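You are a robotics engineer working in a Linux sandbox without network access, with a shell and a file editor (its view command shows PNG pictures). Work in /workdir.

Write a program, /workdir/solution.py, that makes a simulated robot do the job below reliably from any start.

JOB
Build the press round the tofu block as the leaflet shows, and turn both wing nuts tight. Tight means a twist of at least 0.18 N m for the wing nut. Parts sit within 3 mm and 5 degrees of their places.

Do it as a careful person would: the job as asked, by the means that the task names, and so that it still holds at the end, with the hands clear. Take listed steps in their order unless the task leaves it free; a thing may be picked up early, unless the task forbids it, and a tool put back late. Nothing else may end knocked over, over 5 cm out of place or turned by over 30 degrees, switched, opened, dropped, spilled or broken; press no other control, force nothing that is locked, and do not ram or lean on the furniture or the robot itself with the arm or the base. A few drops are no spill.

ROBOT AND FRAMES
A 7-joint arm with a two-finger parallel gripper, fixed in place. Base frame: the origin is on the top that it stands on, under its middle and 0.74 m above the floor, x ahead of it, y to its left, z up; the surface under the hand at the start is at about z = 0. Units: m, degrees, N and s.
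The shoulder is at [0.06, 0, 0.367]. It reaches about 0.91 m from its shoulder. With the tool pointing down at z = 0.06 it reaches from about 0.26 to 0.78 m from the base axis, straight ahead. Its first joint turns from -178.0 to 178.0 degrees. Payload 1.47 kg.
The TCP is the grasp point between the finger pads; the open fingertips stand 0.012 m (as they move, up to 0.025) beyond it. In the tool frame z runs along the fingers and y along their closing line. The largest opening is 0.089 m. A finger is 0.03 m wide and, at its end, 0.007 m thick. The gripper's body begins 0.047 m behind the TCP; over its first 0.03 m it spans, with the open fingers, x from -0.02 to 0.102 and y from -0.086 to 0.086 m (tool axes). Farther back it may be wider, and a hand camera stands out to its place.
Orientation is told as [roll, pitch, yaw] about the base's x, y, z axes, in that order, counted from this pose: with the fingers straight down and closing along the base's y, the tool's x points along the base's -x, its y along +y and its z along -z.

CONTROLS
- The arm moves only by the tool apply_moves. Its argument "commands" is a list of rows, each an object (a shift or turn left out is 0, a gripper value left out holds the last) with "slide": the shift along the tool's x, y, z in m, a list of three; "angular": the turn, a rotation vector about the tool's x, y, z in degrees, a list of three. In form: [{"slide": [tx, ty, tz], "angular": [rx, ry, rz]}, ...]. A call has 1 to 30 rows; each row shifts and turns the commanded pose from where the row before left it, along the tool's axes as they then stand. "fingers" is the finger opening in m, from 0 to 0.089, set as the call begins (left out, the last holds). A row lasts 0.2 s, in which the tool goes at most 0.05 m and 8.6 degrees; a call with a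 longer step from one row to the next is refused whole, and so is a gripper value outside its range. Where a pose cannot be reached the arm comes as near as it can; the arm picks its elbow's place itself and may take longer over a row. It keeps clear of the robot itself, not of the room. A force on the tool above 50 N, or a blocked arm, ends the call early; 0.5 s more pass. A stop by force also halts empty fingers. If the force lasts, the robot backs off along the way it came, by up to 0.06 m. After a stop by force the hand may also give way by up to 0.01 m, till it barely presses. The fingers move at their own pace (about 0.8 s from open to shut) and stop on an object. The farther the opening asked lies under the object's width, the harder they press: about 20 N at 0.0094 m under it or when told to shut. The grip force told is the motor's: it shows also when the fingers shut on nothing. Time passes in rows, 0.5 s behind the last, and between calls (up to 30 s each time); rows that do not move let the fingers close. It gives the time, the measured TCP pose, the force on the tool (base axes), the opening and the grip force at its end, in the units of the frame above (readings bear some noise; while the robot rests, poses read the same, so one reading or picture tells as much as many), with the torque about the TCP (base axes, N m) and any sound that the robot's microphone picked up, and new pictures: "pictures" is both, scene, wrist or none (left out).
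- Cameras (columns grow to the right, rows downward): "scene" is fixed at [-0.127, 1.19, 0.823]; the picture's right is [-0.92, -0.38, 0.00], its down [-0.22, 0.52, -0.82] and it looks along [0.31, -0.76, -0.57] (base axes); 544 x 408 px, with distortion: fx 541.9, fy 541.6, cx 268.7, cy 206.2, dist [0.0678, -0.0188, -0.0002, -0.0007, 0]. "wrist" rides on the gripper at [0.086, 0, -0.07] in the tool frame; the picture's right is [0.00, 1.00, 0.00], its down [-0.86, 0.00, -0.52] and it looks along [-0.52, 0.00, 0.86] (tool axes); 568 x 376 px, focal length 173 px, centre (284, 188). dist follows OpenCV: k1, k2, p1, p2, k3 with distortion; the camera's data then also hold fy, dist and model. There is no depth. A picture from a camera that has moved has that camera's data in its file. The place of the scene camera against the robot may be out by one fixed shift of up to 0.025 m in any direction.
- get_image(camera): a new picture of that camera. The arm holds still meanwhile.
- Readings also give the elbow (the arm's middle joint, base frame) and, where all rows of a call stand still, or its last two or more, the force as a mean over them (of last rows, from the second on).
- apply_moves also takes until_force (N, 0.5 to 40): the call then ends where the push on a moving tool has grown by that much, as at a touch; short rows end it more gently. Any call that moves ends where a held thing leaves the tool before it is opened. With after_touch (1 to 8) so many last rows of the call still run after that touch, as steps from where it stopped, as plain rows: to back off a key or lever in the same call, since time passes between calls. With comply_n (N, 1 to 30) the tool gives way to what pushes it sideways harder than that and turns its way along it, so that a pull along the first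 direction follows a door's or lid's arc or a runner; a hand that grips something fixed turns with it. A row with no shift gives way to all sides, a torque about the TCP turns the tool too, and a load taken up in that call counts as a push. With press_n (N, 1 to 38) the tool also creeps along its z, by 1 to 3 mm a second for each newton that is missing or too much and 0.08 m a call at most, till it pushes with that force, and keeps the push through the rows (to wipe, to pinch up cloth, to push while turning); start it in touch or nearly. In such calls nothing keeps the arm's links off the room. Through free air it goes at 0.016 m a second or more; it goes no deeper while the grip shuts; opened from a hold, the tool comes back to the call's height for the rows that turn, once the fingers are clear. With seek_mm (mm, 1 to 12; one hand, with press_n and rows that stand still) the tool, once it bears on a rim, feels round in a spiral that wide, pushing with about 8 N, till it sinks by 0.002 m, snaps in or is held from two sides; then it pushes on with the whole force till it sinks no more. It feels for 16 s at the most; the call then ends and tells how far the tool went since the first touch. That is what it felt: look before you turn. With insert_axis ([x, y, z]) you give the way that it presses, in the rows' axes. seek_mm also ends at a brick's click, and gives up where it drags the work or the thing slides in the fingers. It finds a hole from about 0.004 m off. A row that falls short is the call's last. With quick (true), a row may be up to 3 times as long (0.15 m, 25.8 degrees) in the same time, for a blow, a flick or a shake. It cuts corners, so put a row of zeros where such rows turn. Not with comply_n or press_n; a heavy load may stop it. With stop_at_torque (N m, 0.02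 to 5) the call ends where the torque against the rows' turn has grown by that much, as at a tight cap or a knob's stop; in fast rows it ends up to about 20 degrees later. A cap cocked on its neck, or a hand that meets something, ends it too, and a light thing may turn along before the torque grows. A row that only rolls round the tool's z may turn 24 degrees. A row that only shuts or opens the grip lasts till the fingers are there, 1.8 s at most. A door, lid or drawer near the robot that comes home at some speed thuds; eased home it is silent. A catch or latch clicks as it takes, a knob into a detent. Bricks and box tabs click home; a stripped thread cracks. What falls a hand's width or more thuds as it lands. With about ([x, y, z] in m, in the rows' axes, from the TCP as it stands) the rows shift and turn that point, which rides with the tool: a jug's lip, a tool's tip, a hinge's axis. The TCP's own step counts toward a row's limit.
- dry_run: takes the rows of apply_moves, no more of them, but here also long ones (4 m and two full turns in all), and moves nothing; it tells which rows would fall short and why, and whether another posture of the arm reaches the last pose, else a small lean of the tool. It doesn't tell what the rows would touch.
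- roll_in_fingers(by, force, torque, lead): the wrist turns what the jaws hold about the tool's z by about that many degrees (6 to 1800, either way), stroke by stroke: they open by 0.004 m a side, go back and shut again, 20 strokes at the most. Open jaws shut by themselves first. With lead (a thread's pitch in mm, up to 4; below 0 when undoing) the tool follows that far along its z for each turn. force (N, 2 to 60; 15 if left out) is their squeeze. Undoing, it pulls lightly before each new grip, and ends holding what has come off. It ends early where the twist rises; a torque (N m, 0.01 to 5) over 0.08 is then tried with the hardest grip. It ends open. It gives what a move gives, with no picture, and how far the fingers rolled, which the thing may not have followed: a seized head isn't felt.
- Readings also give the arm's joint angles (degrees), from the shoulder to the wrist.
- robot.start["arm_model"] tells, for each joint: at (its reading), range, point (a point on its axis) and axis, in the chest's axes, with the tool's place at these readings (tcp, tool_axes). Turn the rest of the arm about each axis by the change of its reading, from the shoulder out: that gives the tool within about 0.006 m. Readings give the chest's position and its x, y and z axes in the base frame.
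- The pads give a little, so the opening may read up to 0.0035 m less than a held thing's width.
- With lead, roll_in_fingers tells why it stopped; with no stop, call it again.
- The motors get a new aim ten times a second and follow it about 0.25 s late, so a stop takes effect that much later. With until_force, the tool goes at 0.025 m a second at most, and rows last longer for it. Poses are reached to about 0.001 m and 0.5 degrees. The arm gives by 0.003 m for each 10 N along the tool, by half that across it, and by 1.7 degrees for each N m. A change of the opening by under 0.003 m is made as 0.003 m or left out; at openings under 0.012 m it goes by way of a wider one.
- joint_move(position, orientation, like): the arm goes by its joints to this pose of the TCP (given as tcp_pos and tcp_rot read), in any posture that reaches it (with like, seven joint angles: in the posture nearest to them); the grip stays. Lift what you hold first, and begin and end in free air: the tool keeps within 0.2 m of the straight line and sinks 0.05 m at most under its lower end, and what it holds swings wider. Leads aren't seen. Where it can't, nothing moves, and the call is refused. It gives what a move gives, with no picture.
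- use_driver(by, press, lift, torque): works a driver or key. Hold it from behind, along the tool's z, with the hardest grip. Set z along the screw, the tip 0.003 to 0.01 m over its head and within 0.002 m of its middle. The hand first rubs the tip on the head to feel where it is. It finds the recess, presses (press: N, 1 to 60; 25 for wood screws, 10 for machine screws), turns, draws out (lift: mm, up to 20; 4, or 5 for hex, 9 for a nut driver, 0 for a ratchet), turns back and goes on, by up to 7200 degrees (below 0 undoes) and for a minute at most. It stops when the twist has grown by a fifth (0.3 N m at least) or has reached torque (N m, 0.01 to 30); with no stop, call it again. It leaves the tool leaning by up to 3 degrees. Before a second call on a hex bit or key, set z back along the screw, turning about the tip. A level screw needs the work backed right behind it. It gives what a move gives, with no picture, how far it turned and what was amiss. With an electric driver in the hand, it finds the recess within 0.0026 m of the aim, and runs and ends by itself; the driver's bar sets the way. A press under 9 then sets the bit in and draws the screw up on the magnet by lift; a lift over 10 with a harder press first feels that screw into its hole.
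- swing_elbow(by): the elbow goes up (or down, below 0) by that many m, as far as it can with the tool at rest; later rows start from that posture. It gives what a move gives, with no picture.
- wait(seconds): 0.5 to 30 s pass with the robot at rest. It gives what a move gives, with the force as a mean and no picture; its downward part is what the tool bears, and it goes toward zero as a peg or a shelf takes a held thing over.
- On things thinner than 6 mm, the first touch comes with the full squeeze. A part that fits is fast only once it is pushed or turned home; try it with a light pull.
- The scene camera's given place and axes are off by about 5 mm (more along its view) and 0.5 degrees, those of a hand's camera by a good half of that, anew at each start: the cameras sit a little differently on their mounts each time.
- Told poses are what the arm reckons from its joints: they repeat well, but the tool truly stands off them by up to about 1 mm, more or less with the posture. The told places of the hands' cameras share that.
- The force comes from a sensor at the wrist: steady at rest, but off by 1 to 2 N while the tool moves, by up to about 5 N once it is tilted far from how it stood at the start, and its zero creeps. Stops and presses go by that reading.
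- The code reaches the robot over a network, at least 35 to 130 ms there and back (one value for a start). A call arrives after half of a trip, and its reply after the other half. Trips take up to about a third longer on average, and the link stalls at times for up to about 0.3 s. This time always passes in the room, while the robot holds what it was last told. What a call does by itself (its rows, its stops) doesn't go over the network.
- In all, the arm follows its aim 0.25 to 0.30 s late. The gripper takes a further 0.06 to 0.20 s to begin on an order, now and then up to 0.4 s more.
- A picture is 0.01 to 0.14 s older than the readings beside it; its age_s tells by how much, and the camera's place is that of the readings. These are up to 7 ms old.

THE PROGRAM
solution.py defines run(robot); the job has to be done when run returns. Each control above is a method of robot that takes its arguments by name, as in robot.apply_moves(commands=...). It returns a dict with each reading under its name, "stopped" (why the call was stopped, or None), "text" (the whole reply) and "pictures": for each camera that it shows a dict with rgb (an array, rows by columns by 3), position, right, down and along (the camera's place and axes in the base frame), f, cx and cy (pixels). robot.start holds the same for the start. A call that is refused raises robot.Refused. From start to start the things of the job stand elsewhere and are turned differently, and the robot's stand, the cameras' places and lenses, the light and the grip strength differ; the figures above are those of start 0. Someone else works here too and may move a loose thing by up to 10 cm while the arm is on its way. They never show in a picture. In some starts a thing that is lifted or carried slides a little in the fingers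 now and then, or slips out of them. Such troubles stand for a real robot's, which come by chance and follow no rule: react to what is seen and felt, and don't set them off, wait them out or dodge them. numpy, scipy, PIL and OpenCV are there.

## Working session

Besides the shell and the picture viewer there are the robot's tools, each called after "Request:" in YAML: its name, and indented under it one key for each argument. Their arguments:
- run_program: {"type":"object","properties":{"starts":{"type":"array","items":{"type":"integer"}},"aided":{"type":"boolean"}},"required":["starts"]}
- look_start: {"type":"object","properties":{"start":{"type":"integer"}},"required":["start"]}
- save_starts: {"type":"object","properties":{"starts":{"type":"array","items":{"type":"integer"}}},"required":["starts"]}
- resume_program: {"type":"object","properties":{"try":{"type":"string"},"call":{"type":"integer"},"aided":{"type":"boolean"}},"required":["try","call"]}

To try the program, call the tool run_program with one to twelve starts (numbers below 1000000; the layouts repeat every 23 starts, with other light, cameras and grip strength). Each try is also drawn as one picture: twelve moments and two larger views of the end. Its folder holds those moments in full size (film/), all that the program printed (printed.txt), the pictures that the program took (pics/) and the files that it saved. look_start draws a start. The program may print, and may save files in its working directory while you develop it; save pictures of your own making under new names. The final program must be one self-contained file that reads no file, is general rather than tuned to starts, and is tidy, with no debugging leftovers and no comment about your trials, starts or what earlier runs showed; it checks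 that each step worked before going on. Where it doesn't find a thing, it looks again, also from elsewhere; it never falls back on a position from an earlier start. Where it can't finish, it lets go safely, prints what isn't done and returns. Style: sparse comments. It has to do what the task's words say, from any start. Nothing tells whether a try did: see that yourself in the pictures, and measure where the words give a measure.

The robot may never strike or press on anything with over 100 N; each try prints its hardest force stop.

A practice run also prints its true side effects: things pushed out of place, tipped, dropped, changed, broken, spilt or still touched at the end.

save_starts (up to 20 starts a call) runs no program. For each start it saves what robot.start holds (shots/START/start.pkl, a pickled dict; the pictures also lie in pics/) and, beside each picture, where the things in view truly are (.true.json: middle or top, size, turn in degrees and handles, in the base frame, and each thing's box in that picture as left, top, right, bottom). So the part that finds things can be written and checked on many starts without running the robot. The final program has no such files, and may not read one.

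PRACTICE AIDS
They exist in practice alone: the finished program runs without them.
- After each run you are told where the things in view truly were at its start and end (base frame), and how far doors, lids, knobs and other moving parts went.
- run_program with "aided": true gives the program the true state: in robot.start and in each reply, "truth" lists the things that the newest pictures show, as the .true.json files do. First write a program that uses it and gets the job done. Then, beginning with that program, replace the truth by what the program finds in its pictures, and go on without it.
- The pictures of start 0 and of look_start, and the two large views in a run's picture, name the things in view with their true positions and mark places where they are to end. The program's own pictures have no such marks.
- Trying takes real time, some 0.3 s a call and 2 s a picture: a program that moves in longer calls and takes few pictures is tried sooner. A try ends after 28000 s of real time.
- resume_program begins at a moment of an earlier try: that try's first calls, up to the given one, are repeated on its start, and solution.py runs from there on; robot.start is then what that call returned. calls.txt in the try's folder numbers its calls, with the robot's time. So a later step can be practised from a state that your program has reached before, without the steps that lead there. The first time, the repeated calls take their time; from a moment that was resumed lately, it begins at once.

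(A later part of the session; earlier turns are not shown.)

```bash
cd /workdir; wc -l src/*.py dev/trace.py; cat src/a_geom.py src/b_parts.py
```

```text
  153 src/a_geom.py
  131 src/b_parts.py
  150 src/c_fit.py
   85 src/c_gind.py
  195 src/d_arm.py
  110 src/e_bench.py
  205 src/f_plan.py
  160 src/g_eyes.py
  251 src/h_build.py
   67 dev/trace.py
 1507 total
"""Builds the tofu press in the leaflet's order and tightens both wing nuts."""
import functools
import itertools

import cv2
import numpy as np
from scipy.spatial import ConvexHull
from scipy.spatial.distance import cdist
from scipy.spatial.transform import Rotation

MM = 0.001
X, Y, Z = np.eye(3)


# ---------------------------------------------------------------- geometry

def first(pair):
    return pair[0]


def unit(v):
    return v / np.maximum(np.linalg.norm(v, axis=-1, keepdims=True), 1e-12)


def wrap(degrees):
    return (degrees + 180) % 360 - 180


def heading(v):
    return np.degrees(np.arctan2(v[1], v[0]))


def turn(axis, degrees):
    return cv2.Rodrigues(unit(np.asarray(axis, float)) * np.radians(degrees))[0]


def angle_between(a, b):
    return np.degrees(np.arccos(np.clip(unit(a) @ unit(b), -1, 1)))


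def swing(a, b):
    """The shortest rotation that takes direction a to direction b."""
    return turn(np.cross(a, b), angle_between(a, b))


class Pose:
    def __init__(self, p=(0, 0, 0), R=np.eye(3)):
        self.p, self.R = np.array(p, float), np.array(R, float)

    def __matmul__(self, other):
        return Pose(self.p + self.R @ other.p, self.R @ other.R)

    def __call__(self, points):
        return np.asarray(points) @ self.R.T + self.p

    def inv(self):
        return Pose(-self.R.T @ self.p, self.R.T)

    def shifted(self, by):
        return Pose(self.p + by, self.R)

    def at_height(self, z):
        return Pose([self.p[0], self.p[1], z], self.R)

    def turned(self, R, about):
        return Pose(about + R @ (self.p - about), R @ self.R)

    def distance(self, other):
        return np.linalg.norm(self.p - other.p)

    def angle(self, other):
        return np.degrees(np.arccos(np.clip((np.sum(self.R * other.R) - 1) / 2, -1, 1)))

    x = property(lambda self: self.R[:, 0])
    y = property(lambda self: self.R[:, 1])
    z = property(lambda self: self.R[:, 2])
    tilt = property(lambda self: angle_between(self.z, Z))


def box(x, y, z):
    """Corners of a box. Each extent, in mm, is a (low, high) pair or a half width."""
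    return np.array(list(itertools.product(*[(-e, e) if np.isscalar(e) else e for e in (x, y, z)]))) * MM


def circle(x, radius, z, corners=32):
    a = np.linspace(0, 2 * np.pi, corners + 1)
    return np.stack([x + radius * np.cos(a), radius * np.sin(a), z + 0 * a], 1) * MM


def cylinder(x, radius, low, high):
    return np.vstack([circle(x, radius, low)[1:], circle(x, radius, high)[1:]])


def rectangle(x, y, z):
    return box(x, y, (z,))[[0, 1, 3, 2, 0]]


def along(a, b, spacing):
    """Cuts a line into equal stretches. Returns their middles and the vector of one."""
    n = max(1, round(np.linalg.norm(b - a) / spacing))
    return a + (b - a) * ((np.arange(n) + 0.5) / n)[:, None], (b - a) / n


STEP, BRIGHT_LINE, DARK_LINE = 0, 1, -1


class Solid:
    """A union of convex pieces, with points along its edges and along the lines drawn on it."""

    def __init__(self, pieces, lines=(), spacing=2.5 * MM):
        hulls = [ConvexHull(piece) for piece in pieces]
        self.pieces = pieces
        self.corners = np.vstack(pieces)
        self.low, self.high = self.corners.min(0), self.corners.max(0)
        self.planes = [np.unique(hull.equations.round(6) + 0.0, axis=0) for hull in hulls]
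        rows = [row for hull in hulls for row in self._edge_rows(hull, spacing)]
        for line, kind in lines:
            for a, b in zip(line, line[1:]):
                points, stretch = along(a, b, spacing)
                rows += [(p, stretch, Z, Z, False, kind) for p in points]
        self.points, self.stretches, self.left, self.right, self.smooth, self.kind = map(np.array, zip(*rows))

    def _edge_rows(self, hull, spacing):
        for i, neighbours in enumerate(hull.neighbors):
            for k, j in enumerate(neighbours):
                left, right = hull.equations[i, :3], hull.equations[j, :3]
                if j < i or left @ right > 0.9999:
                    continue
                a, b = hull.points[np.delete(hull.simplices[i], k)]
                (points, stretch), smooth = along(a, b, spacing), left @ right > 0.9
                beyond = [left + right] if smooth else [left - 0.1 * right, right - 0.1 * left]
                free = np.all([self.distance(points + 0.2 * MM * unit(v)) > 0 for v in beyond], axis=0)
                yield from ((p, stretch, left, right, smooth, STEP) for p in points[free])

    def distance(self, points):
        """A lower bound of each point's distance from the solid; negative inside."""
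        return np.min([(points @ e[:, :3].T + e[:, 3]).max(1) for e in self.planes], axis=0)

    def hides(self, points, eye):
        hidden = np.zeros(len(points), bool)
        for e in self.planes:
            near, far = points @ e[:, :3].T + e[:, 3] + 0.03 * MM, e[:, :3] @ eye + e[:, 3]
            t = near / np.where(near == far, 1e-12, near - far)
            enter = np.where(near > 0, np.where(far > 0, 2, t), 0).max(1)
            leave = np.where((near <= 0) & (far > 0), t, 1).min(1)
            hidden |= enter < leave
        return hidden

    def edges_seen_from(self, eye):
        sight = eye - self.points
        left, right = (sight * self.left).sum(1) > 0, (sight * self.right).sum(1) > 0
        index = np.flatnonzero(~self.smooth | (left != right))
        return index[~self.hides(self.points[index], eye)]


# ---------------------------------------------------------------- the kit (mm)
# The base's origin lies on the table under its middle; the other parts' origins are their middles.

BASE_TOP, GROOVE_Y, NOTCH_X, STUD_X, STUD_TOP = 28, 36, 52, 98, 140
SIGNS = (-1, 1)


def span(sign, a, b):
    return sign * a, sign * b


def wing(sign):
    outline = [(7, 2), (18, 9), (21, 21.5), (13.5, 22), (7, 11.5)]
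    return np.array([(sign * x, y, z - 11) for x, z in outline for y in (-1.5, 1.5)]) * MM


def bores(places, radius, heights):
    return [(circle(x, radius, z, 14), STEP) for x in places for z in heights]


BASE_PRINT = ([(rectangle(43.9, 28, BASE_TOP), BRIGHT_LINE)]
              + [(box((x,), 19, (BASE_TOP,)), DARK_LINE) for x in 13.3 * np.arange(-2.5, 3)])
UPRIGHT, ON_SIDE, ON_END, UPSIDE_DOWN = np.eye(3), turn(X, 90), turn(Y, 90), turn(X, 180)


class Kind(Solid):
    """A solid with its colour (log red/green, log green/blue, log green), that colour's spread,
    and the ways it can rest: each an orientation and the turn after which it looks the same."""

    def __init__(self, name, pieces, colour, spread, rests, lines=(), spacing=2.5):
        super().__init__(pieces, lines, spacing * MM)
        self.name, self.colour, self.spread, self.rests = name, colour, spread, rests
        self.radius = np.linalg.norm(self.corners, axis=1).max()

    def surface(self):
        return np.vstack([skin(piece, self.radius / 15) for piece in self.pieces])

    def likeness(self, colours):
        return np.exp(-(((colours - self.colour) / self.spread) ** 2).sum(-1) / 2)

    def resting(self, pose, level):
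        return pose.shifted(Z * (level - pose(self.corners)[:, 2].min()))


BASE = Kind("base", [box(120, 80, (0, BASE_TOP))] + [cylinder(s * STUD_X, 7, BASE_TOP, 104) for s in SIGNS]
            + [cylinder(s * STUD_X, 3.7, 104, STUD_TOP - 0.3) for s in SIGNS],
            (0.15, 0.11, 4.55), (0.08, 0.07, 0.3), [(UPRIGHT, 180)],
            BASE_PRINT + [(rectangle(75.5, span(s, 30.5, 41.5), BASE_TOP), STEP) for s in SIGNS], 4)
TOFU = Kind("tofu", [box(43.6, 27.6, 17.7)], (0.04, 0.13, 5.5), (0.08, 0.09, 0.4), [(UPRIGHT, 180), (ON_SIDE, 180)])
LONG_SIDE = Kind("long side", [box(75, 5, (-31, 4)), box(46.5, 5, (4, 31))]
                 + [box(span(s, 57.5, 75), 5, (4, 31)) for s in SIGNS],
                 (0.26, 0.39, 4.9), (0.09, 0.1, 0.55), [(UPRIGHT, 180), (ON_SIDE, 360)])
SHORT_SIDE = Kind("short side", [box(55, 5, (0, 27)), box(30.5, 5, (-27, 0))]
                  + [box(span(s, 41.5, 55), 5, (-27, 0)) for s in SIGNS],
                  (0.46, 0.27, 4.55), (0.1, 0.11, 0.55), [(UPRIGHT, 180), (ON_SIDE, 360)])
LID = Kind("lid", [box(46, 30, (-20, -8)), box(27.3, 12.7, (-8, 19.7))],
           (0.26, 0.37, 4.9), (0.09, 0.1, 0.55), [(UPRIGHT, 180)])
BAR = Kind("bar", [box(118, 15, 8)], (0.2, 0.15, 4.45), (0.09, 0.08, 0.3), [(UPRIGHT, 180), (ON_SIDE, 180)],
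           bores((-STUD_X, STUD_X), 4.6, (-8, 8)), 3)
COLLAR = Kind("collar", [cylinder(0, 12, -6, 6)], (0.0, 0.01, 4.3), (0.07, 0.07, 0.35),
              [(UPRIGHT, 1), (ON_SIDE, 180)], bores((0,), 4.3, (-6, 6)))
NUT = Kind("wing nut", [cylinder(0, 9, -11, 2)] + [wing(s) for s in SIGNS], (0.02, 0.04, 5.2), (0.07, 0.07, 0.55),
           [(UPRIGHT, 180)] + [(ON_SIDE @ turn(Z, roll), 360) for roll in (-21, 0, 21)] + [(turn(X, 127), 360)],
           bores((0,), 4, (-11, 2)), 1.8)
RACK, BOARD = (Kind("board", [box(159.5, 159.5, (0, 10))], colour, (0.08, 0.08, 0.6), [(UPRIGHT, 90)], spacing=8)
               for colour in [(-0.16, 0.2, 4.95), (-0.22, 0.03, 4.85)])
RACK_SLOTS = list(zip([LONG_SIDE, LONG_SIDE, SHORT_SIDE, SHORT_SIDE], [(20, y, 10) for y in (-115, -40, 35, 110)]))
HOLDERS = Solid([box(kind.high[0] / MM + 5, 10, (0, 12)) + np.array(at) * MM for kind, at in RACK_SLOTS], spacing=0.1)
LEAFLET = Kind("leaflet", [np.vstack([box(210, 97, (0,)), box(210, (85, 97), (265,))])],
               (0.04, 0.06, 5.55), (0.1, 0.1, 0.25), [(UPRIGHT, 360)], spacing=10)
ROBOT_STAND = Solid([box(137, (-130, 215), (75, 100)), cylinder(0, 128, 0, 75), box((10, 110), 50, (100, 430)),
                     box((-135, -75), (140, 200), (100, 900))], spacing=0.1)


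def seat(x, y, z, yaw=0):
    return Pose(np.array([x, y, z]) * MM, turn(Z, yaw))


# The parts' places on the base, in the leaflet's order.
SEATS = {TOFU: [seat(0, 0, 46)],
         LONG_SIDE: [seat(0, s * GROOVE_Y, 51) for s in SIGNS],
         SHORT_SIDE: [seat(s * NOTCH_X, 0, 55, 90) for s in SIGNS],
         LID: [seat(0, 0, 84)],
         BAR: [seat(0, 0, 112)],
         COLLAR: [seat(s * STUD_X, 0, 126) for s in SIGNS],
         NUT: [seat(s * STUD_X, 0, 143) for s in SIGNS]}


# ---------------------------------------------------------------- the hand (mm, tool frame)

def fingertip(opening):
    """How far the fingers reach beyond the TCP, in m."""
    return np.sqrt(0.055 ** 2 - (opening / 2 - 0.009) ** 2) - 0.030


def finger_pieces(opening):
    y, z = opening / 2 / MM, fingertip(opening) / MM
    knuckle = np.arctan2(z + 30, y - 9) - np.radians(29)
    outlines = [(15, [(y, z), (y + 7, z), (y + 7, z - 44), (y, z - 44)]),
                (10, [(y + 7, z - 10), (y + 13, z - 14), (y + 18, z - 46), (y + 4, z - 46)]),
                (15, [(y + 4, z - 42), (y + 11, z - 39), (y + 18, z - 44), (27, -80), (13, -72)]),
                (10, [(y + 15, z - 41), (y + 32, z - 57), (y + 26, z - 68), (y + 4, z - 53)]),
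                (9, [(y + 30, z - 55), (35 + 57 * np.cos(knuckle), -91 + 57 * np.sin(knuckle)), (40, -98),
                     (y + 20, z - 65)])]
    return [np.array([(x, sign * a, b) for a, b in outline for x in (-half, half)]) * MM
            for half, outline in outlines for sign in SIGNS]


def skin(piece, spacing):
    """Points all over a convex piece."""
    points = []
    for corners in piece[ConvexHull(piece).simplices]:
        n = int(np.ptp(corners, axis=0).max() / spacing * 1.5) + 1
        points += [np.array([i, j, n - i - j]) @ corners / n for i in range(n + 1) for j in range(n + 1 - i)]
    points = np.array(points)
    return np.vstack([piece, points[np.unique((points / spacing).round(), axis=0, return_index=True)[1]]])


HOUSING = np.vstack([skin(np.vstack([box(29, 30, (-47,)), box(33, 53, (-72,)), box(41, 55, (-160,))]), 10 * MM),
                     skin(box((-63, -36), 20, (-128, -82)), 10 * MM),
                     skin(box((72, 112), 17, (-108, -63)), 8 * MM),
                     skin(box((35, 100), 15, (-135, -92)), 12 * MM),
                     skin(cylinder(0, 52, -340, -160)[::4], 25 * MM)])


@functools.cache
def finger_skin(opening_mm):
    return np.vstack([skin(piece, 5 * MM) for piece in finger_pieces(opening_mm * MM)])
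```

```bash
cd /workdir; cat src/h_build.py
```

```text
# ---------------------------------------------------------------- building

ENTRY = {TOFU: 0, LONG_SIDE: 8, SHORT_SIDE: 54, LID: 18, BAR: 36, COLLAR: 20, NUT: 8}  # mm over the seat
TOFU_SQUEEZES = 0.0568, 0.0537, 0.0506, 0.0475
THREAD_PITCH = 1.25 * MM
TIGHT = 0.25  # N m, with a margin over the 0.18 asked for


class Builder(Scout):
    def __init__(self, robot):
        super().__init__(robot)
        self.held = self.grasp = self.in_hand = None

    def room(self):
        return Room(self.bench, self.held) if self.held else super().room()

    def outline(self):
        load = [self.in_hand(self.held.kind.surface[::5])] if self.held else []
        return np.vstack([super().outline(), *load])

    def approach(self, thing, planner):
        """Brings the open fingers over a part, looking at it from two heights. Returns the grasp."""
        arm, views, last = self.arm, [], None

        def bias(tool):
            return sum(4 for bad in thing.failed_grasps if bad.angle(tool) < 8) + (last.angle(tool) / 20 if last else 0)

        for _ in range(7):
            grasp = planner.best_grasp(thing.pose, bias)[1]
            if grasp is None:
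                raise Lost(f"the {thing.kind.name} can't be gripped where it lies")
            tool = self.tried = thing.pose @ grasp.tool
            if views and (tool.angle(last) > 16 or tool.distance(last) > 0.012):
                views = []
            if len(views) == 2:
                return grasp
            tips = tool(finger_skin(round(grasp.opening / MM)))[:, 2].min()
            level_with_top, last = tool.shifted(way_out(tool) * (thing.top - tips)), tool
            if views:
                arm.move(level_with_top.shifted(0.012 * Z), 5 * MM, until_force=6)
            else:
                self.travel(self.aloft(level_with_top), level_with_top, tool)
                arm.move(level_with_top.shifted(0.06 * Z), 0.02, fingers=grasp.opening)
            views.append(self.look())
            self.recognise(thing, views)
        raise Lost(f"the {thing.kind.name} can't be made out")

    def take(self, thing, grasp):
        arm, kind, tool = self.arm, thing.kind, thing.pose @ grasp.tool
        height = (arm.aim.p - tool.p) @ way_out(tool)
        arm.move(tool.shifted(way_out(tool) * (height - 6 * MM)), 5 * MM, fingers=grasp.opening)
        tips = tool(finger_skin(round(grasp.width / MM)))
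        if (tips[:, 2] - self.bench.floor(tips)).min() > 1.5 * MM:
            arm.line(tool, 2 * MM, until_force=4)
        elif arm.line(tool.shifted(MM * Z), 2 * MM, until_force=4):
            arm.shift(-7 * MM * Z, 0.7 * MM, until_force=3)
            arm.shift(Z * (fingertip(grasp.width) - fingertip(grasp.opening) - 0.5 * MM))
        if arm.pose.distance(tool) > 3 * MM:
            raise Failed(f"the fingers met something on their way down to the {kind.name}")

        if kind is TOFU:
            self.squeeze_gently()
        else:
            arm.grip(grasp.width - 0.014)
        self.held, self.grasp, self.in_hand = thing, grasp, arm.pose.inv() @ thing.pose
        arm.shift(0.016 * Z, 4 * MM)
        self.inspect_grip(self.look())

    def squeeze_gently(self):
        arm = self.arm
        for opening in TOFU_SQUEEZES:
            if arm.squeeze < 3.8:
                arm.grip(opening)
        for _ in range(6):
            before = arm.squeeze
            arm.rest()
            if min(before, arm.squeeze) > 2:
                break

    def holding(self):
        give = 0.01 if self.held and self.held.kind is TOFU else 5 * MM
        return bool(self.held) and self.arm.squeeze > 1 and abs(self.arm.opening - self.grasp.width) < give

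    def inspect_grip(self, view):
        """Finds how the held part sits between the pads."""
        kind, tool = self.held.kind, self.arm.pose
        if not self.holding():
            raise Lost(f"the {kind.name} isn't in the fingers")
        score, self.held.pose = fit_in_hand(kind, tool @ self.in_hand, view)
        self.in_hand = tool.inv() @ self.held.pose
        return score

    def present_grasp(self):
        return Grasp(self.in_hand.inv(), self.grasp.opening / MM, 0, 0, self.grasp.stops)

    def let_go(self):
        self.held.pose, self.held = self.arm.pose @ self.in_hand, None
        self.arm.grip(self.grasp.opening)
        self.arm.shift(0.035 * way_out(self.arm.aim), 0.01)

    def put_down(self, planner):
        """Leaves the held part on the bench, so that it can be taken in a better way."""
        arm, thing = self.arm, self.held
        put, rest = planner.stop(self.present_grasp(), arm.pose @ self.in_hand)
        tool = put @ self.in_hand.inv()
        self.travel(tool.shifted(0.05 * Z), tool)
        self.inspect_grip(self.look())
        self.lower()
        self.let_go()
        thing.pose = right_way_up(thing.kind, rest)

    def lower(self):
        pose = self.arm.pose @ self.in_hand
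        drop = pose(self.held.kind.corners)[:, 2].min() - self.bench.floor(pose.p)
        if self.arm.shift((4 * MM - drop) * Z, 3 * MM, until_force=4):
            self.arm.shift(-9 * MM * Z, 0.7 * MM, until_force=2.5)

    def aim_at(self, seat, height):
        """The tool's pose that holds the part at a height over its seat."""
        return (self.bench.base.pose @ seat).shifted(height * Z) @ self.in_hand.inv()

    def sight(self):
        view = self.look()
        self.inspect_grip(view)
        self.locate_base(view, [self.held])

    def line_up(self, seat):
        """Carries the held part to just over the place where it meets the press."""
        kind, entry = self.held.kind, ENTRY[self.held.kind] * MM
        home = self.aim_at(seat, 0)
        stroke = [home @ Pose(R=turn(Z, angle)) for angle in (90, 180) if kind is NUT]
        self.travel(self.aloft(home), home, *stroke, inertia=1.5 if kind is TOFU else 0.1)
        self.sight()
        if self.arm.aim.angle(self.aim_at(seat, 0)) > 25:
            self.travel(self.aloft(self.aim_at(seat, 0)), self.aim_at(seat, 0))
        self.arm.move(self.aim_at(seat, 0).at_height(self.arm.aim.p[2] - 0.01), 0.02)
        self.arm.move(self.aim_at(seat, entry + 7 * MM), 5 * MM, until_force=5)
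        self.sight()

    def insert(self, seat):
        """Lowers the held part into its seat. Where it meets a rim, it tries the likeliest spot that is left."""
        arm, kind = self.arm, self.held.kind
        height, corners = ENTRY[kind] * MM, self.in_hand(kind.corners)
        offsets = level_grid(0 * X, 0, 0.2 * MM, 13).reshape(-1, 3)
        belief = 1 / (1 + (np.linalg.norm(offsets, axis=1) / MM) ** 2) ** 2
        for _ in range(25):
            arm.settle(self.aim_at(seat, height + 2.5 * MM).shifted(offsets[belief.argmax()]), corners)
            for level, stride in (height - 3 * MM, 0.7 * MM), (3 * MM, 1.5 * MM), (-4 * MM, 0.7 * MM):
                drop = arm.pose.p[2] - self.aim_at(seat, level).p[2]
                if drop > 0 and not arm.shift(-drop * Z, stride, until_force=4):
                    break
            off = arm.pose.p - self.aim_at(seat, 0).p
            height = off[2]
            if height < (2 + ENTRY[NUT] * (kind is NUT)) * MM:
                return height
            belief *= 1 - 0.97 * np.exp(-(np.linalg.norm((offsets - off)[:, :2], axis=1) / (0.6 * MM)) ** 4)
            arm.shift(2.5 * MM * Z)
        raise Failed(f"the {kind.name} didn't go in")

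    def confirm(self, thing, seat):
        """Checks from the pictures that a part sits in its place."""
        bench, kind, views = self.bench, thing.kind, []
        for side in None, 70, -70:
            views.append(self.look() if side is None else self.look_at(thing.pose.p, side, 0.22))
            place = bench.base.pose @ seat
            slack = FLAT if kind is TOFU else (5, 5, 1, 1.5, 1.5, 10)
            start = thing.pose.at_height(place.p[2]) if kind is TOFU else thing.pose
            pose, score = fit(kind, start, views, bench.things(thing), slack, (5, 3, 2, 2))
            askew = pose.tilt if kind in (COLLAR, NUT) else pose.angle(place)
            if score > SURE and pose.distance(place) < 2.4 * MM and askew < (2 if kind is TOFU else 4):
                thing.pose = pose
                bench.loose.remove(thing)
                bench.seated.append(thing)
                return score
        thing.pose = pose
        raise Failed(f"the {kind.name} doesn't sit right")

    def screw_down(self):
        """Turns the held nut down its stud in half turns, till it is tight."""
        arm = self.arm
        arm.shift(-0.7 * MM * Z)
        start = arm.aim
        for stroke in range(20):
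            path = [start.shifted(-THREAD_PITCH * a / 360 * Z) @ Pose(R=turn(Z, a)) for a in range(6, 181, 6)]
            if not arm.follow(path, stop_at_torque=0.12):
                for _ in range(12):
                    arm.rest(3)
                    if arm.torque[2] > TIGHT:
                        return
                    arm.follow([arm.aim @ Pose(R=turn(Z, 3))])
                return
            arm.grip(self.grasp.opening)
            start = start.shifted(-THREAD_PITCH / 2 * Z)
            arm.follow([arm.aim @ Pose(R=turn(Z, -a)) for a in range(20, 181, 20)])
            arm.grip(self.grasp.width - 0.014)

    def recover(self, thing, planner, trouble, origin):
        print(f"Trying again: {trouble}.")
        thing.failed_grasps.append(self.tried)
        spots = [thing.pose.p] * isinstance(trouble, Lost)
        if self.holding():
            self.put_down(planner)
        elif self.held:
            self.let_go()
            spots = [thing.pose.p, origin, (origin + thing.pose.p) / 2]
        if spots:
            self.find_again(thing, spots)

    def mount_part(self, kind):
        for _ in range(10):
            thing = self.next_part(kind)
            planner, origin, self.tried = Planner(self.bench, thing), thing.pose.p, Pose()
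            try:
                self.take(thing, self.approach(thing, planner))
                cost, seat = (np.inf, None) if self.grasp.stops else planner.best_seat(self.present_grasp())
                if cost > planner.STOP:
                    self.put_down(planner)
                    continue
                self.line_up(seat)
                self.insert(seat)
                if kind is NUT:
                    self.screw_down()
                self.let_go()
                return self.confirm(thing, seat)
            except Failed as trouble:
                self.recover(thing, planner, trouble, origin)
        raise Failed(f"the {kind.name} couldn't be fitted")


def way_out(tool):
    """The steepest direction in which the pads slide off a part."""
    return unit(Z - tool.y * tool.y[2])


def run(robot):
    builder = Builder(robot)
    steps_left = [kind for kind, seats in SEATS.items() for _ in seats]
    try:
        builder.survey()
        while steps_left:
            builder.mount_part(steps_left[0])
            steps_left.pop(0)
        print("The press is built and both wing nuts are tight.")
    except Failed as trouble:
        print(f"Stopped: {trouble}. Not done: {', '.join(kind.name for kind in steps_left)}.")
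        if builder.holding():
            builder.lower()
            builder.let_go()
    builder.rise()
```

```bash
cd /workdir; cat src/c_fit.py src/c_gind.py src/d_arm.py
```

```text
# ---------------------------------------------------------------- pictures and edge fitting

class View:
    """A wrist picture with the pose of the camera that took it."""

    def __init__(self, picture, camera, tool, opening):
        self.rgb, self.camera, self.tool, self.opening = picture["rgb"], camera, tool, opening
        self.focal, self.middle = picture["f"], np.array([picture["cx"], picture["cy"]]) - 0.5
        self.tone = cv2.GaussianBlur(self.rgb.astype(np.float32) + 25, (0, 0), 0.6)
        self.colours = np.log(self.tone) @ np.float32([[1, 0, 0], [-1, 1, 1], [0, -1, 0]])
        hand = np.zeros(self.rgb.shape[:2], np.uint8)
        for piece in finger_pieces(opening) + [box(30, 50, (-80, -50))]:
            cv2.fillConvexPoly(hand, cv2.convexHull(self.project(tool(piece)).astype(np.int32)), 1)
        self.clear = 1 - cv2.dilate(hand, np.ones((5, 5)))

    def project(self, points):
        local = (np.asarray(points) - self.camera.p) @ self.camera.R
        return self.middle + self.focal * local[..., :2] / np.maximum(local[..., 2:], 1e-4)

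    def cast(self, points, z):
        """Where the lines of sight through the points meet a level."""
        eye = self.camera.p
        return eye + (points - eye) * (eye[2] - z) / np.maximum(eye[2] - points[:, 2:], 0.01)

    def shows(self, pixels, border=3):
        size = np.array(self.clear.shape[::-1])
        inside = np.all((pixels >= border) & (pixels <= size - 1 - border), axis=-1)
        at = np.clip(pixels, 0, size - 1).round().astype(int)
        return inside & (self.clear[at[..., 1], at[..., 0]] > 0)


def sample(image, pixels):
    pixels = np.clip(pixels, -9, 9999).astype(np.float32)
    return cv2.remap(image, pixels[..., 0], pixels[..., 1], cv2.INTER_LINEAR, borderMode=cv2.BORDER_REPLICATE)


class Edges:
    """The edge points of a posed solid that a view shows, and the picture's edges next to them."""

    def __init__(self, view, solid, pose, others, reach):
        index = solid.edges_seen_from(pose.inv()(view.camera.p))
        points = pose(solid.points[index])
        keep = view.shows(view.project(points))
        for other, place in others:
            keep[keep] = ~other.hides(place.inv()(points[keep]), place.inv()(view.camera.p))
        self.view, self.index, self.points = view, index[keep], points[keep]
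        self.pixels = view.project(self.points)
        run = view.project(self.points + solid.stretches[self.index] @ pose.R.T / 2) - self.pixels
        self.length = np.minimum(np.linalg.norm(run, axis=1), 1.5)
        self.normals = unit(run)[:, ::-1] * [1, -1]
        self.offset = self.strength = np.zeros(len(run))
        if len(run):
            self._search(unit(run), solid.kind[self.index], reach)

    def _search(self, run, kind, reach):
        steps = np.arange(-2 * reach - 4, 2 * reach + 5) / 2
        line = self.pixels[:, None] + steps[:, None] * self.normals[:, None]
        tone = sum(sample(self.view.tone, line + k * run[:, None]) for k in (-1, 0, 1))
        tone /= np.sqrt(tone.mean(1, keepdims=True) * tone.min(1, keepdims=True))
        step = np.sqrt(((tone[:, 4:-2] - tone[:, 2:-4]) ** 2).mean(2))
        ridge = (tone[:, 3:-3] - (tone[:, 6:] + tone[:, :-6]) / 2).mean(2)
        response = np.where(kind[:, None] == STEP, step, np.maximum(ridge * kind[:, None], 0))
        before, at, after, steps = response[:, :-2], response[:, 1:-1], response[:, 2:], steps[4:-4]
        peaks = at * ((at >= before) & (at > after))
        best = np.arange(len(at)), (np.minimum(peaks, 0.08) * np.exp(-(steps / reach) ** 2)).argmax(1)
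        bend = np.maximum(2 * at[best] - before[best] - after[best], 1e-9)
        self.offset = steps[best[1]] + np.clip((after[best] - before[best]) / bend / 4, -0.25, 0.25)
        self.strength = np.clip((peaks[best] - 0.012) / 0.04, 0, 1)

    def slopes(self):
        """How many pixels each point moves across its edge for a metre along each axis."""
        camera = self.view.camera
        local = (self.points - camera.p) @ camera.R
        back = -(self.normals * local[:, :2]).sum(1, keepdims=True) / local[:, 2:]
        return np.hstack([self.normals, back]) * self.view.focal / local[:, 2:] @ camera.R.T

    def agreement(self, within=0.8):
        return self.strength * np.exp(-(self.offset / within) ** 2)


def robust_step(jacobian, offsets, weights, stiffness, pull, scale):
    step = np.zeros(len(pull))
    for _ in range(4):
        w = weights / (1 + ((offsets - jacobian @ step) / scale) ** 2) ** 2
        step = np.linalg.solve(jacobian.T * w @ jacobian + stiffness, jacobian.T * w @ offsets - stiffness @ pull)
    return step


def nudged(pose, step):
    return Pose(pose.p + step[:3], cv2.Rodrigues(step[3:6])[0] @ pose.R)


FREE = (20, 20, 20, 30, 30, 30)
FLAT = (20, 20, 0.1, 0.01, 0.01, 30)


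def fit(solid, pose, views, others=(), slack=FREE, reaches=(6, 4, 3, 2, 2), axes=np.eye(3)):
    """Moves a solid onto the pictures' edges. slack is its freedom along and about the axes (mm, degrees).

    Returns the pose and the share of its edges that the pictures bear out."""
    frame = np.kron(np.eye(2), axes)
    stiffness = frame @ np.diag((np.array(slack) * np.repeat([MM, np.pi / 180], 3)) ** -2.0) @ frame.T
    moved, score = np.zeros(6), 0.0
    for reach in reaches if views else ():
        found = [Edges(view, solid, pose, others, reach) for view in views]
        points, slopes, offsets, length, strength, agreement = (
            np.concatenate(c) for c in zip(*[(e.points, e.slopes(), e.offset, e.length, e.strength, e.agreement())
                                             for e in found]))
        if len(points) < 12:
            return pose, 0.0
        step = robust_step(np.hstack([slopes, np.cross(points - pose.p, slopes)]), offsets, length * strength,
                           stiffness, moved, reach / 2)
        pose, moved, score = nudged(pose, step), moved + step, agreement @ length / length.sum()
    return pose, score


def calibrate(base, views, reaches=(8, 6, 4, 4, 3, 3, 2, 2, 2, 2)):
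    """Fits the base and the camera's seat on its mount together. Returns both, and the fit's score."""
    slack = np.array([*FLAT, 5, 5, 8, 0.7, 0.7, 0.7]) * np.tile(np.repeat([MM, np.pi / 180], 3), 2)
    cameras, seat, moved, score = [view.camera for view in views], Pose(), np.zeros(12), 0.0
    for reach in reaches:
        rows = []
        for view, camera in zip(views, cameras):
            eye = view.camera = camera @ seat
            e = Edges(view, BASE, base, (), reach)
            slopes = e.slopes()
            jacobian = [slopes, np.cross(e.points - base.p, slopes),
                        -slopes @ eye.R, -np.cross(e.points - eye.p, slopes) @ eye.R]
            rows.append((np.hstack(jacobian), e.offset, e.length, e.strength, e.agreement()))
        jacobian, offsets, length, strength, agreement = map(np.concatenate, zip(*rows))
        step = robust_step(jacobian, offsets, length * strength, np.diag(slack ** -2.0), moved, reach / 2)
        base, seat, moved = nudged(base, step), nudged(seat, step[6:]), moved + step
        score = agreement @ length / length.sum()
    for view, camera in zip(views, cameras):
        view.camera = camera
    return base, seat, score


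def fit_in_hand(kind, pose, view):
    """Fits a held part, which can slide and swivel between the pads. Returns the score and the pose."""
    tool = view.tool
    if kind is not NUT:
        face = max([pose.x, pose.y, pose.z] if kind is not COLLAR else [np.cross(np.cross(pose.z, tool.y), pose.z), pose.z],
                   key=lambda axis: abs(axis @ tool.y))
        pose = pose.turned(swing(face * np.sign(face @ tool.y), tool.y), tool.p)
        pose = pose.shifted(tool.y * (tool.y @ (tool.p - pose.p)))
    slack = (3, 0.5, 2, 5, 5, 5) if kind is NUT else (3, 0.5, 1, 5 if kind is TOFU else 0.3, 3, 0.5)
    return fit(kind, pose, [view], slack=slack, axes=tool.R)[::-1]


# ---------------------------------------------------------------- finding things

def silhouette(shape, outlines):
    mask = np.zeros(shape, np.uint8)
    for outline in outlines:
        cv2.fillConvexPoly(mask, cv2.convexHull((np.clip(outline, -9999, 9999) * 8).astype(np.int32)), 1, shift=3)
    return mask


def level_grid(spot, z, cell, half):
    ticks = np.arange(-half, half + 1) * cell
    return np.stack(np.broadcast_arrays(spot[0] + ticks, spot[1] + ticks[:, None], z), -1)


def views_of(spot, views, count=3, spread=0.03):
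    """The views that show a spot best."""
    around = spot + spread * np.array([0 * X, X, -X, Y, -Y])
    worth = [view.shows(view.project(around)).mean() ** 2 / np.linalg.norm(view.camera.p - spot) for view in views]
    return [views[i] for i in np.argsort(worth)[::-1][:count] if worth[i] > 0.4]


def apart(found, distance, angle=360):
    """The scored poses that aren't like a better one, best first."""
    kept = []
    for score, pose in sorted(found, key=lambda item: -item[0]):
        if all(pose.distance(other) > distance or pose.angle(other) > angle for other in kept):
            kept.append(pose)
            yield score, pose


def base_sightings(view, cell=2.5 * MM):
    """Where a view shows the base's white outline between its two dark grooves."""
    pattern = np.zeros((281, 281), np.float32)
    for tone, x, y in (0.8, 45, 29), (0, 43, 27), (-1, 75, (31, 41)), (-1, 75, (-41, -31)):
        pattern[silhouette(pattern.shape, [box(x, y, (0,))[:, :2] * 4 / cell + 140]) > 0] = tone
    grid = level_grid(view.tool.p, BASE_TOP * MM, cell, 150)
    tone = sample(view.colours[..., 2], view.project(grid))
    detail = (tone - cv2.GaussianBlur(tone, (0, 0), 3)) * view.shows(view.project(grid))
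    for yaw in range(0, 180, 3):
        turned = cv2.warpAffine(pattern, cv2.getRotationMatrix2D((140, 140), -yaw, 1), pattern.shape)
        turned = cv2.GaussianBlur(turned, (0, 0), 3)[::4, ::4]
        match = cv2.matchTemplate(detail, turned - cv2.GaussianBlur(turned, (0, 0), 3), cv2.TM_CCORR)
        _, best, _, at = cv2.minMaxLoc(match / np.sqrt(cv2.blur(detail ** 2, (61, 61)) + 1e-3)[35:-35, 35:-35])
        yield best, Pose(grid[at[1] + 35, at[0] + 35], turn(Z, yaw)).at_height(0)


def sightings(kind, rests, views, spot, radius):
    """For each way a thing could rest near a spot, the place where its outline best encloses its colour."""
    sizes = np.sort(kind.high - kind.low)
    cell = np.clip(np.sqrt(sizes[1] * sizes[2]) / 20, 1.8 * MM, 8 * MM)
    half, play = int(1.25 * kind.radius / cell) + 4, int(radius / cell) + 1
    level = spot[2] + 0.01
    grid = level_grid(spot, level, cell, half + play)
    pixels = [view.project(grid) for view in views]
    seen = np.float32([view.shows(at, 0) for view, at in zip(views, pixels)])
    maps = np.float32([kind.likeness(sample(view.colours, at)) for view, at in zip(views, pixels)])
    maps *= seen / np.maximum(seen.sum(0), 1)
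    if not views or cv2.blur(maps.sum(0), (5, 5))[half:-half, half:-half].max() < 0.15:
        return
    for rest, period in rests:
        height = spot[2] - (kind.corners @ rest[2]).min()
        for yaw in np.arange(0, period, 15 if kind.radius < 0.06 else 7.5):
            pose, contrast = Pose([*spot[:2], height], turn(Z, yaw) @ rest), 0
            for view, alike in zip(views, maps):
                shadows = [view.cast(pose(piece), level) for piece in kind.pieces]
                inside = silhouette((2 * half + 1,) * 2, [(s - spot)[:, :2] / cell + half for s in shadows])
                rim = inside - cv2.erode(inside, np.ones((9, 9)))
                ring = cv2.dilate(inside, np.ones((7, 7))) - inside
                kernel = np.float32(rim / max(rim.sum(), 1) - ring / max(ring.sum(), 1))
                contrast = contrast + cv2.matchTemplate(alike, kernel, cv2.TM_CCORR)
            _, best, _, at = cv2.minMaxLoc(contrast)
            yield best, pose.shifted(np.array([at[0] - play, at[1] - play, 0]) * cell)


def colour_contrast(kind, pose, views):
    """How much more a posed thing has its colour than its surroundings do."""
    within, around = [], []
    for view in views:
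        inside = silhouette(view.clear.shape, [view.project(pose(piece)) for piece in kind.pieces])
        ring = cv2.dilate(inside, np.ones((7, 7))) - inside
        within += list(kind.likeness(view.colours[inside & view.clear > 0]))
        around += list(kind.likeness(view.colours[ring & view.clear > 0]))
    return np.mean(within) - np.mean(around) if within and around else 0.0


# ---------------------------------------------------------------- the arm

SHOULDER = np.array([0.06, 0.0, 0.367])
UPPER_ARM, FOREARM, WRIST = (0.293, 0.0525), (0.3425, 0.0775), (0.2468, 0.076)  # length and offset
TOOL_DOWN = np.diag([-1.0, 1.0, -1.0])
WIDE_OPEN = 0.089


class Failed(Exception):
    """A step didn't work."""


class Lost(Failed):
    """A part isn't where it was thought to be."""


def pointing_down(p, camera_side):
    """The tool at p, fingers down, with its camera toward the given heading."""
    return Pose(p, turn(Z, camera_side + 180) @ TOOL_DOWN)


def around_shoulder(azimuth, radius, z):
    return SHOULDER * [1, 1, 0] + turn(Z, azimuth) @ [radius, 0, z]


def reach_of(p):
    return np.linalg.norm((p - SHOULDER)[:2])


def dot(a, b):
    return (a * b).sum(-1, keepdims=True)


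def tool_at(joints):
    links = [0 * X, 0 * X, 0 * X, (UPPER_ARM[1], 0, UPPER_ARM[0]), (-FOREARM[1], 0, FOREARM[0]), 0 * X,
             (-WRIST[1], 0, WRIST[0])]
    pose = Pose(SHOULDER)
    for link, axis, angle in zip(links, itertools.cycle((Z, Y)), joints):
        pose = pose @ Pose(link, turn(axis, angle))
    return pose @ Pose(R=turn(Z, 180))


def postures(tool):
    """The elbow-up joint angles that reach a tool pose, and each one's loads: 0 at ease, 1 at a limit."""
    def angle(a, b, axis):
        return np.arctan2(dot(np.cross(a, b), axis), dot(a, b))

    def link_axis(link, length, offset):
        return unit(link * length + np.cross(elbow_axis, link) * offset)

    roll, branch = (column.reshape(-1, 1) for column in np.meshgrid(np.radians(np.arange(-168, 169, 2)), SIGNS))
    offset, hinge = tool.x * np.cos(roll) - tool.y * np.sin(roll), -tool.y * np.cos(roll) - tool.x * np.sin(roll)
    wrist = tool.p - SHOULDER - WRIST[0] * tool.z - WRIST[1] * offset
    upper, fore, span = np.hypot(*UPPER_ARM), np.hypot(*FOREARM), np.sqrt(dot(wrist, wrist))

    # The elbow lies on a circle round the line to the wrist, where the forearm is square to the wrist's hinge.
    line, along_line = wrist / span, (upper ** 2 - fore ** 2 + span ** 2) / (2 * span)
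    radius, across = np.sqrt(np.abs(upper ** 2 - along_line ** 2)), unit(hinge - line * dot(hinge, line))
    slant = np.arctan2(radius, span - along_line) + np.arctan2(FOREARM[1], FOREARM[0])
    aside = dot(hinge, line) / np.maximum(dot(hinge, across), 1e-9) / np.tan(slant)
    outward = across * aside + np.cross(line, across) * branch * np.sqrt(np.abs(1 - aside ** 2))
    elbow = line * along_line + outward * radius

    elbow_axis = unit(np.cross(elbow, wrist))
    upper_axis, fore_axis = link_axis(elbow, UPPER_ARM[0], -UPPER_ARM[1]), link_axis(wrist - elbow, *FOREARM)
    side = unit(np.cross(Z, upper_axis))
    side *= np.where(dot(side, elbow_axis) < 0, -1, 1)
    joints = np.degrees(np.hstack([angle(Y, side, Z), angle(Z, upper_axis, side), angle(side, elbow_axis, upper_axis),
                                   angle(upper_axis, fore_axis, elbow_axis) % (2 * np.pi),
                                   angle(elbow_axis, hinge, fore_axis), angle(fore_axis, tool.z, hinge), roll]))
    loads = np.hstack([(joints - [0, 0, 0, 110, 0, 42, 0]) / [172, 112, 120, 69.5, 170, 125, 170],
                       np.sqrt(np.abs(elbow_axis[:, 2:]) / 0.7)])
    elbow_up = dot(elbow_axis, np.cross(Z, wrist))[:, 0] > 0
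    usable = elbow_up & (np.abs(np.hstack([aside, along_line / upper, loads[:, :7]])) < 1).all(1)
    return joints[usable], np.abs(loads[usable])


def posture(tool):
    """The easiest joint angles for a tool pose, and their greatest load."""
    joints, loads = postures(tool)
    if not len(joints):
        return None, np.inf
    easiest = (loads ** 8).sum(1).argmin()
    return joints[easiest], loads[easiest].max()


def posture_for(path, now, inertia):
    """The joint angles from which the tool can best go along a path. inertia favours those near the present ones."""
    costs, after = np.zeros(1), None
    for tool in path[::-1]:
        joints, loads = postures(tool)
        if not len(joints):
            raise Failed("a pose is out of reach")
        onward = 0 if after is None else (costs + cdist(joints, after, "sqeuclidean") / 150).min(1)
        costs, after = onward + (loads ** 8).sum(1) + loads[:, 2] ** 2 + loads[:, -1] ** 4, joints
    return after[np.argmin(costs / len(path) + inertia * (((after - now) / 180) ** 2).sum(1))]


def joint_routes(start, goal):
    """Ways between two postures, as lists of postures: the straight one, then ones that draw the arm in."""
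    def drawn_in(q, shoulder):
        return np.array([q[0], shoulder, q[2], 150, q[4], np.clip(q[5], shoulder - 30, 30 - shoulder), q[6]])

    yield [start, goal]
    for shoulder in -22, -35:
        yield [start, drawn_in((start + goal) / 2, shoulder), goal]
        yield [start, drawn_in(start, shoulder), drawn_in(goal, shoulder), goal]


def between(a, b, share):
    return Pose(a.p + (b.p - a.p) * share, a.R @ cv2.Rodrigues(cv2.Rodrigues(a.R.T @ b.R)[0] * share)[0])


def steps(a, b, stride=0.045, twist=8.0):
    n = int(max(a.distance(b) / stride, a.angle(b) / twist)) + 1
    return [between(a, b, (i + 1) / n) for i in range(n)]


class Arm:
    """The robot's controls in the base frame. aim is the commanded pose, pose the measured one."""

    def __init__(self, robot):
        self.robot = robot
        self._read(robot.start)
        self.aim = self.pose

    def _read(self, reply):
        self.reply = reply
        turned = Rotation.from_euler("xyz", reply["tcp_rot"], degrees=True).as_matrix()
        self.pose = Pose(reply["tcp_pos"], turned @ TOOL_DOWN)
        self.joints, self.opening = np.array(reply["joint angles"]), reply["gripper_width"]
        self.force, self.torque = np.array(reply["ft_force"]), np.array(reply["ft_torque"])
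        self.squeeze, self.stopped = reply["gripper_force"], reply["stopped"]

    def _rows(self, path):
        moves = [a.inv() @ b for a, b in zip([self.aim] + path, path)]
        return [{"slide": m.p.tolist(), "angular": Rotation.from_matrix(m.R).as_rotvec(degrees=True).tolist()}
                for m in moves]

    def follow(self, path, **options):
        """Runs through the poses, one row each. Tells whether the tool got to the last."""
        for first in range(0, len(path), 30):
            part = path[first:first + 30]
            self._read(self.robot.apply_moves(commands=self._rows(part), **options))
            if self.stopped or self.pose.distance(part[-1]) > 5 * MM or self.pose.angle(part[-1]) > 3:
                passed = [p for a, b in zip([self.aim] + part, part) for p in steps(a, b, 0.2 * MM, 0.2)]
                self.aim = min(passed, key=lambda p: p.distance(self.pose) + MM * p.angle(self.pose))
                if self.aim.distance(self.pose) > 3 * MM or self.aim.angle(self.pose) > 2:
                    self.aim = self.pose
                return False
            self.aim = part[-1]
        return True

    def line(self, goal, stride=0.045, **options):
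        return self.follow(steps(self.aim, goal, stride), **options)

    def move(self, goal, stride=0.045, **options):
        if not self.line(goal, stride, **options):
            raise Failed(f"the hand didn't get there ({self.stopped or 'out of reach'})")

    def shift(self, by, stride=0.045, **options):
        return self.line(self.aim.shifted(by), stride, **options)

    def settle(self, goal, points):
        """Corrects the aim till points that ride with the tool stand over their places, as the joints stick a little."""
        for _ in range(7):
            error = goal(points) - self.pose(points)
            if np.abs(error[:, :2]).max() < 0.35 * MM and np.abs(error[:, 2]).max() < MM:
                break
            self.line(between(self.pose, goal, 0.75) @ self.pose.inv() @ self.aim, 2 * MM)

    def rest(self, rows=2, **options):
        self.follow([self.aim] * rows, **options)

    def grip(self, opening):
        self.rest(1, fingers=float(np.clip(opening, 0, WIDE_OPEN)))

    def swing_to(self, joints, splits=3):
        """Goes straight to a posture by the joints, in shorter legs where the robot refuses a long one."""
        goal = tool_at(joints)
        angles = Rotation.from_matrix(goal.R @ TOOL_DOWN).as_euler("xyz", degrees=True)
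        try:
            self._read(self.robot.joint_move(position=goal.p.tolist(), orientation=angles.tolist(),
                                             like=joints.tolist()))
        except self.robot.Refused as refusal:
            if not splits:
                raise Failed(f"the arm can't go there ({refusal})") from None
            self.swing_to((self.joints + joints) / 2, splits - 1)
            return self.swing_to(joints, splits - 1)
        self.aim = goal
        if self.stopped or self.pose.distance(goal) > 5 * MM:
            self.aim = self.pose
            raise Failed(f"the arm stopped on its way ({self.stopped})")
```

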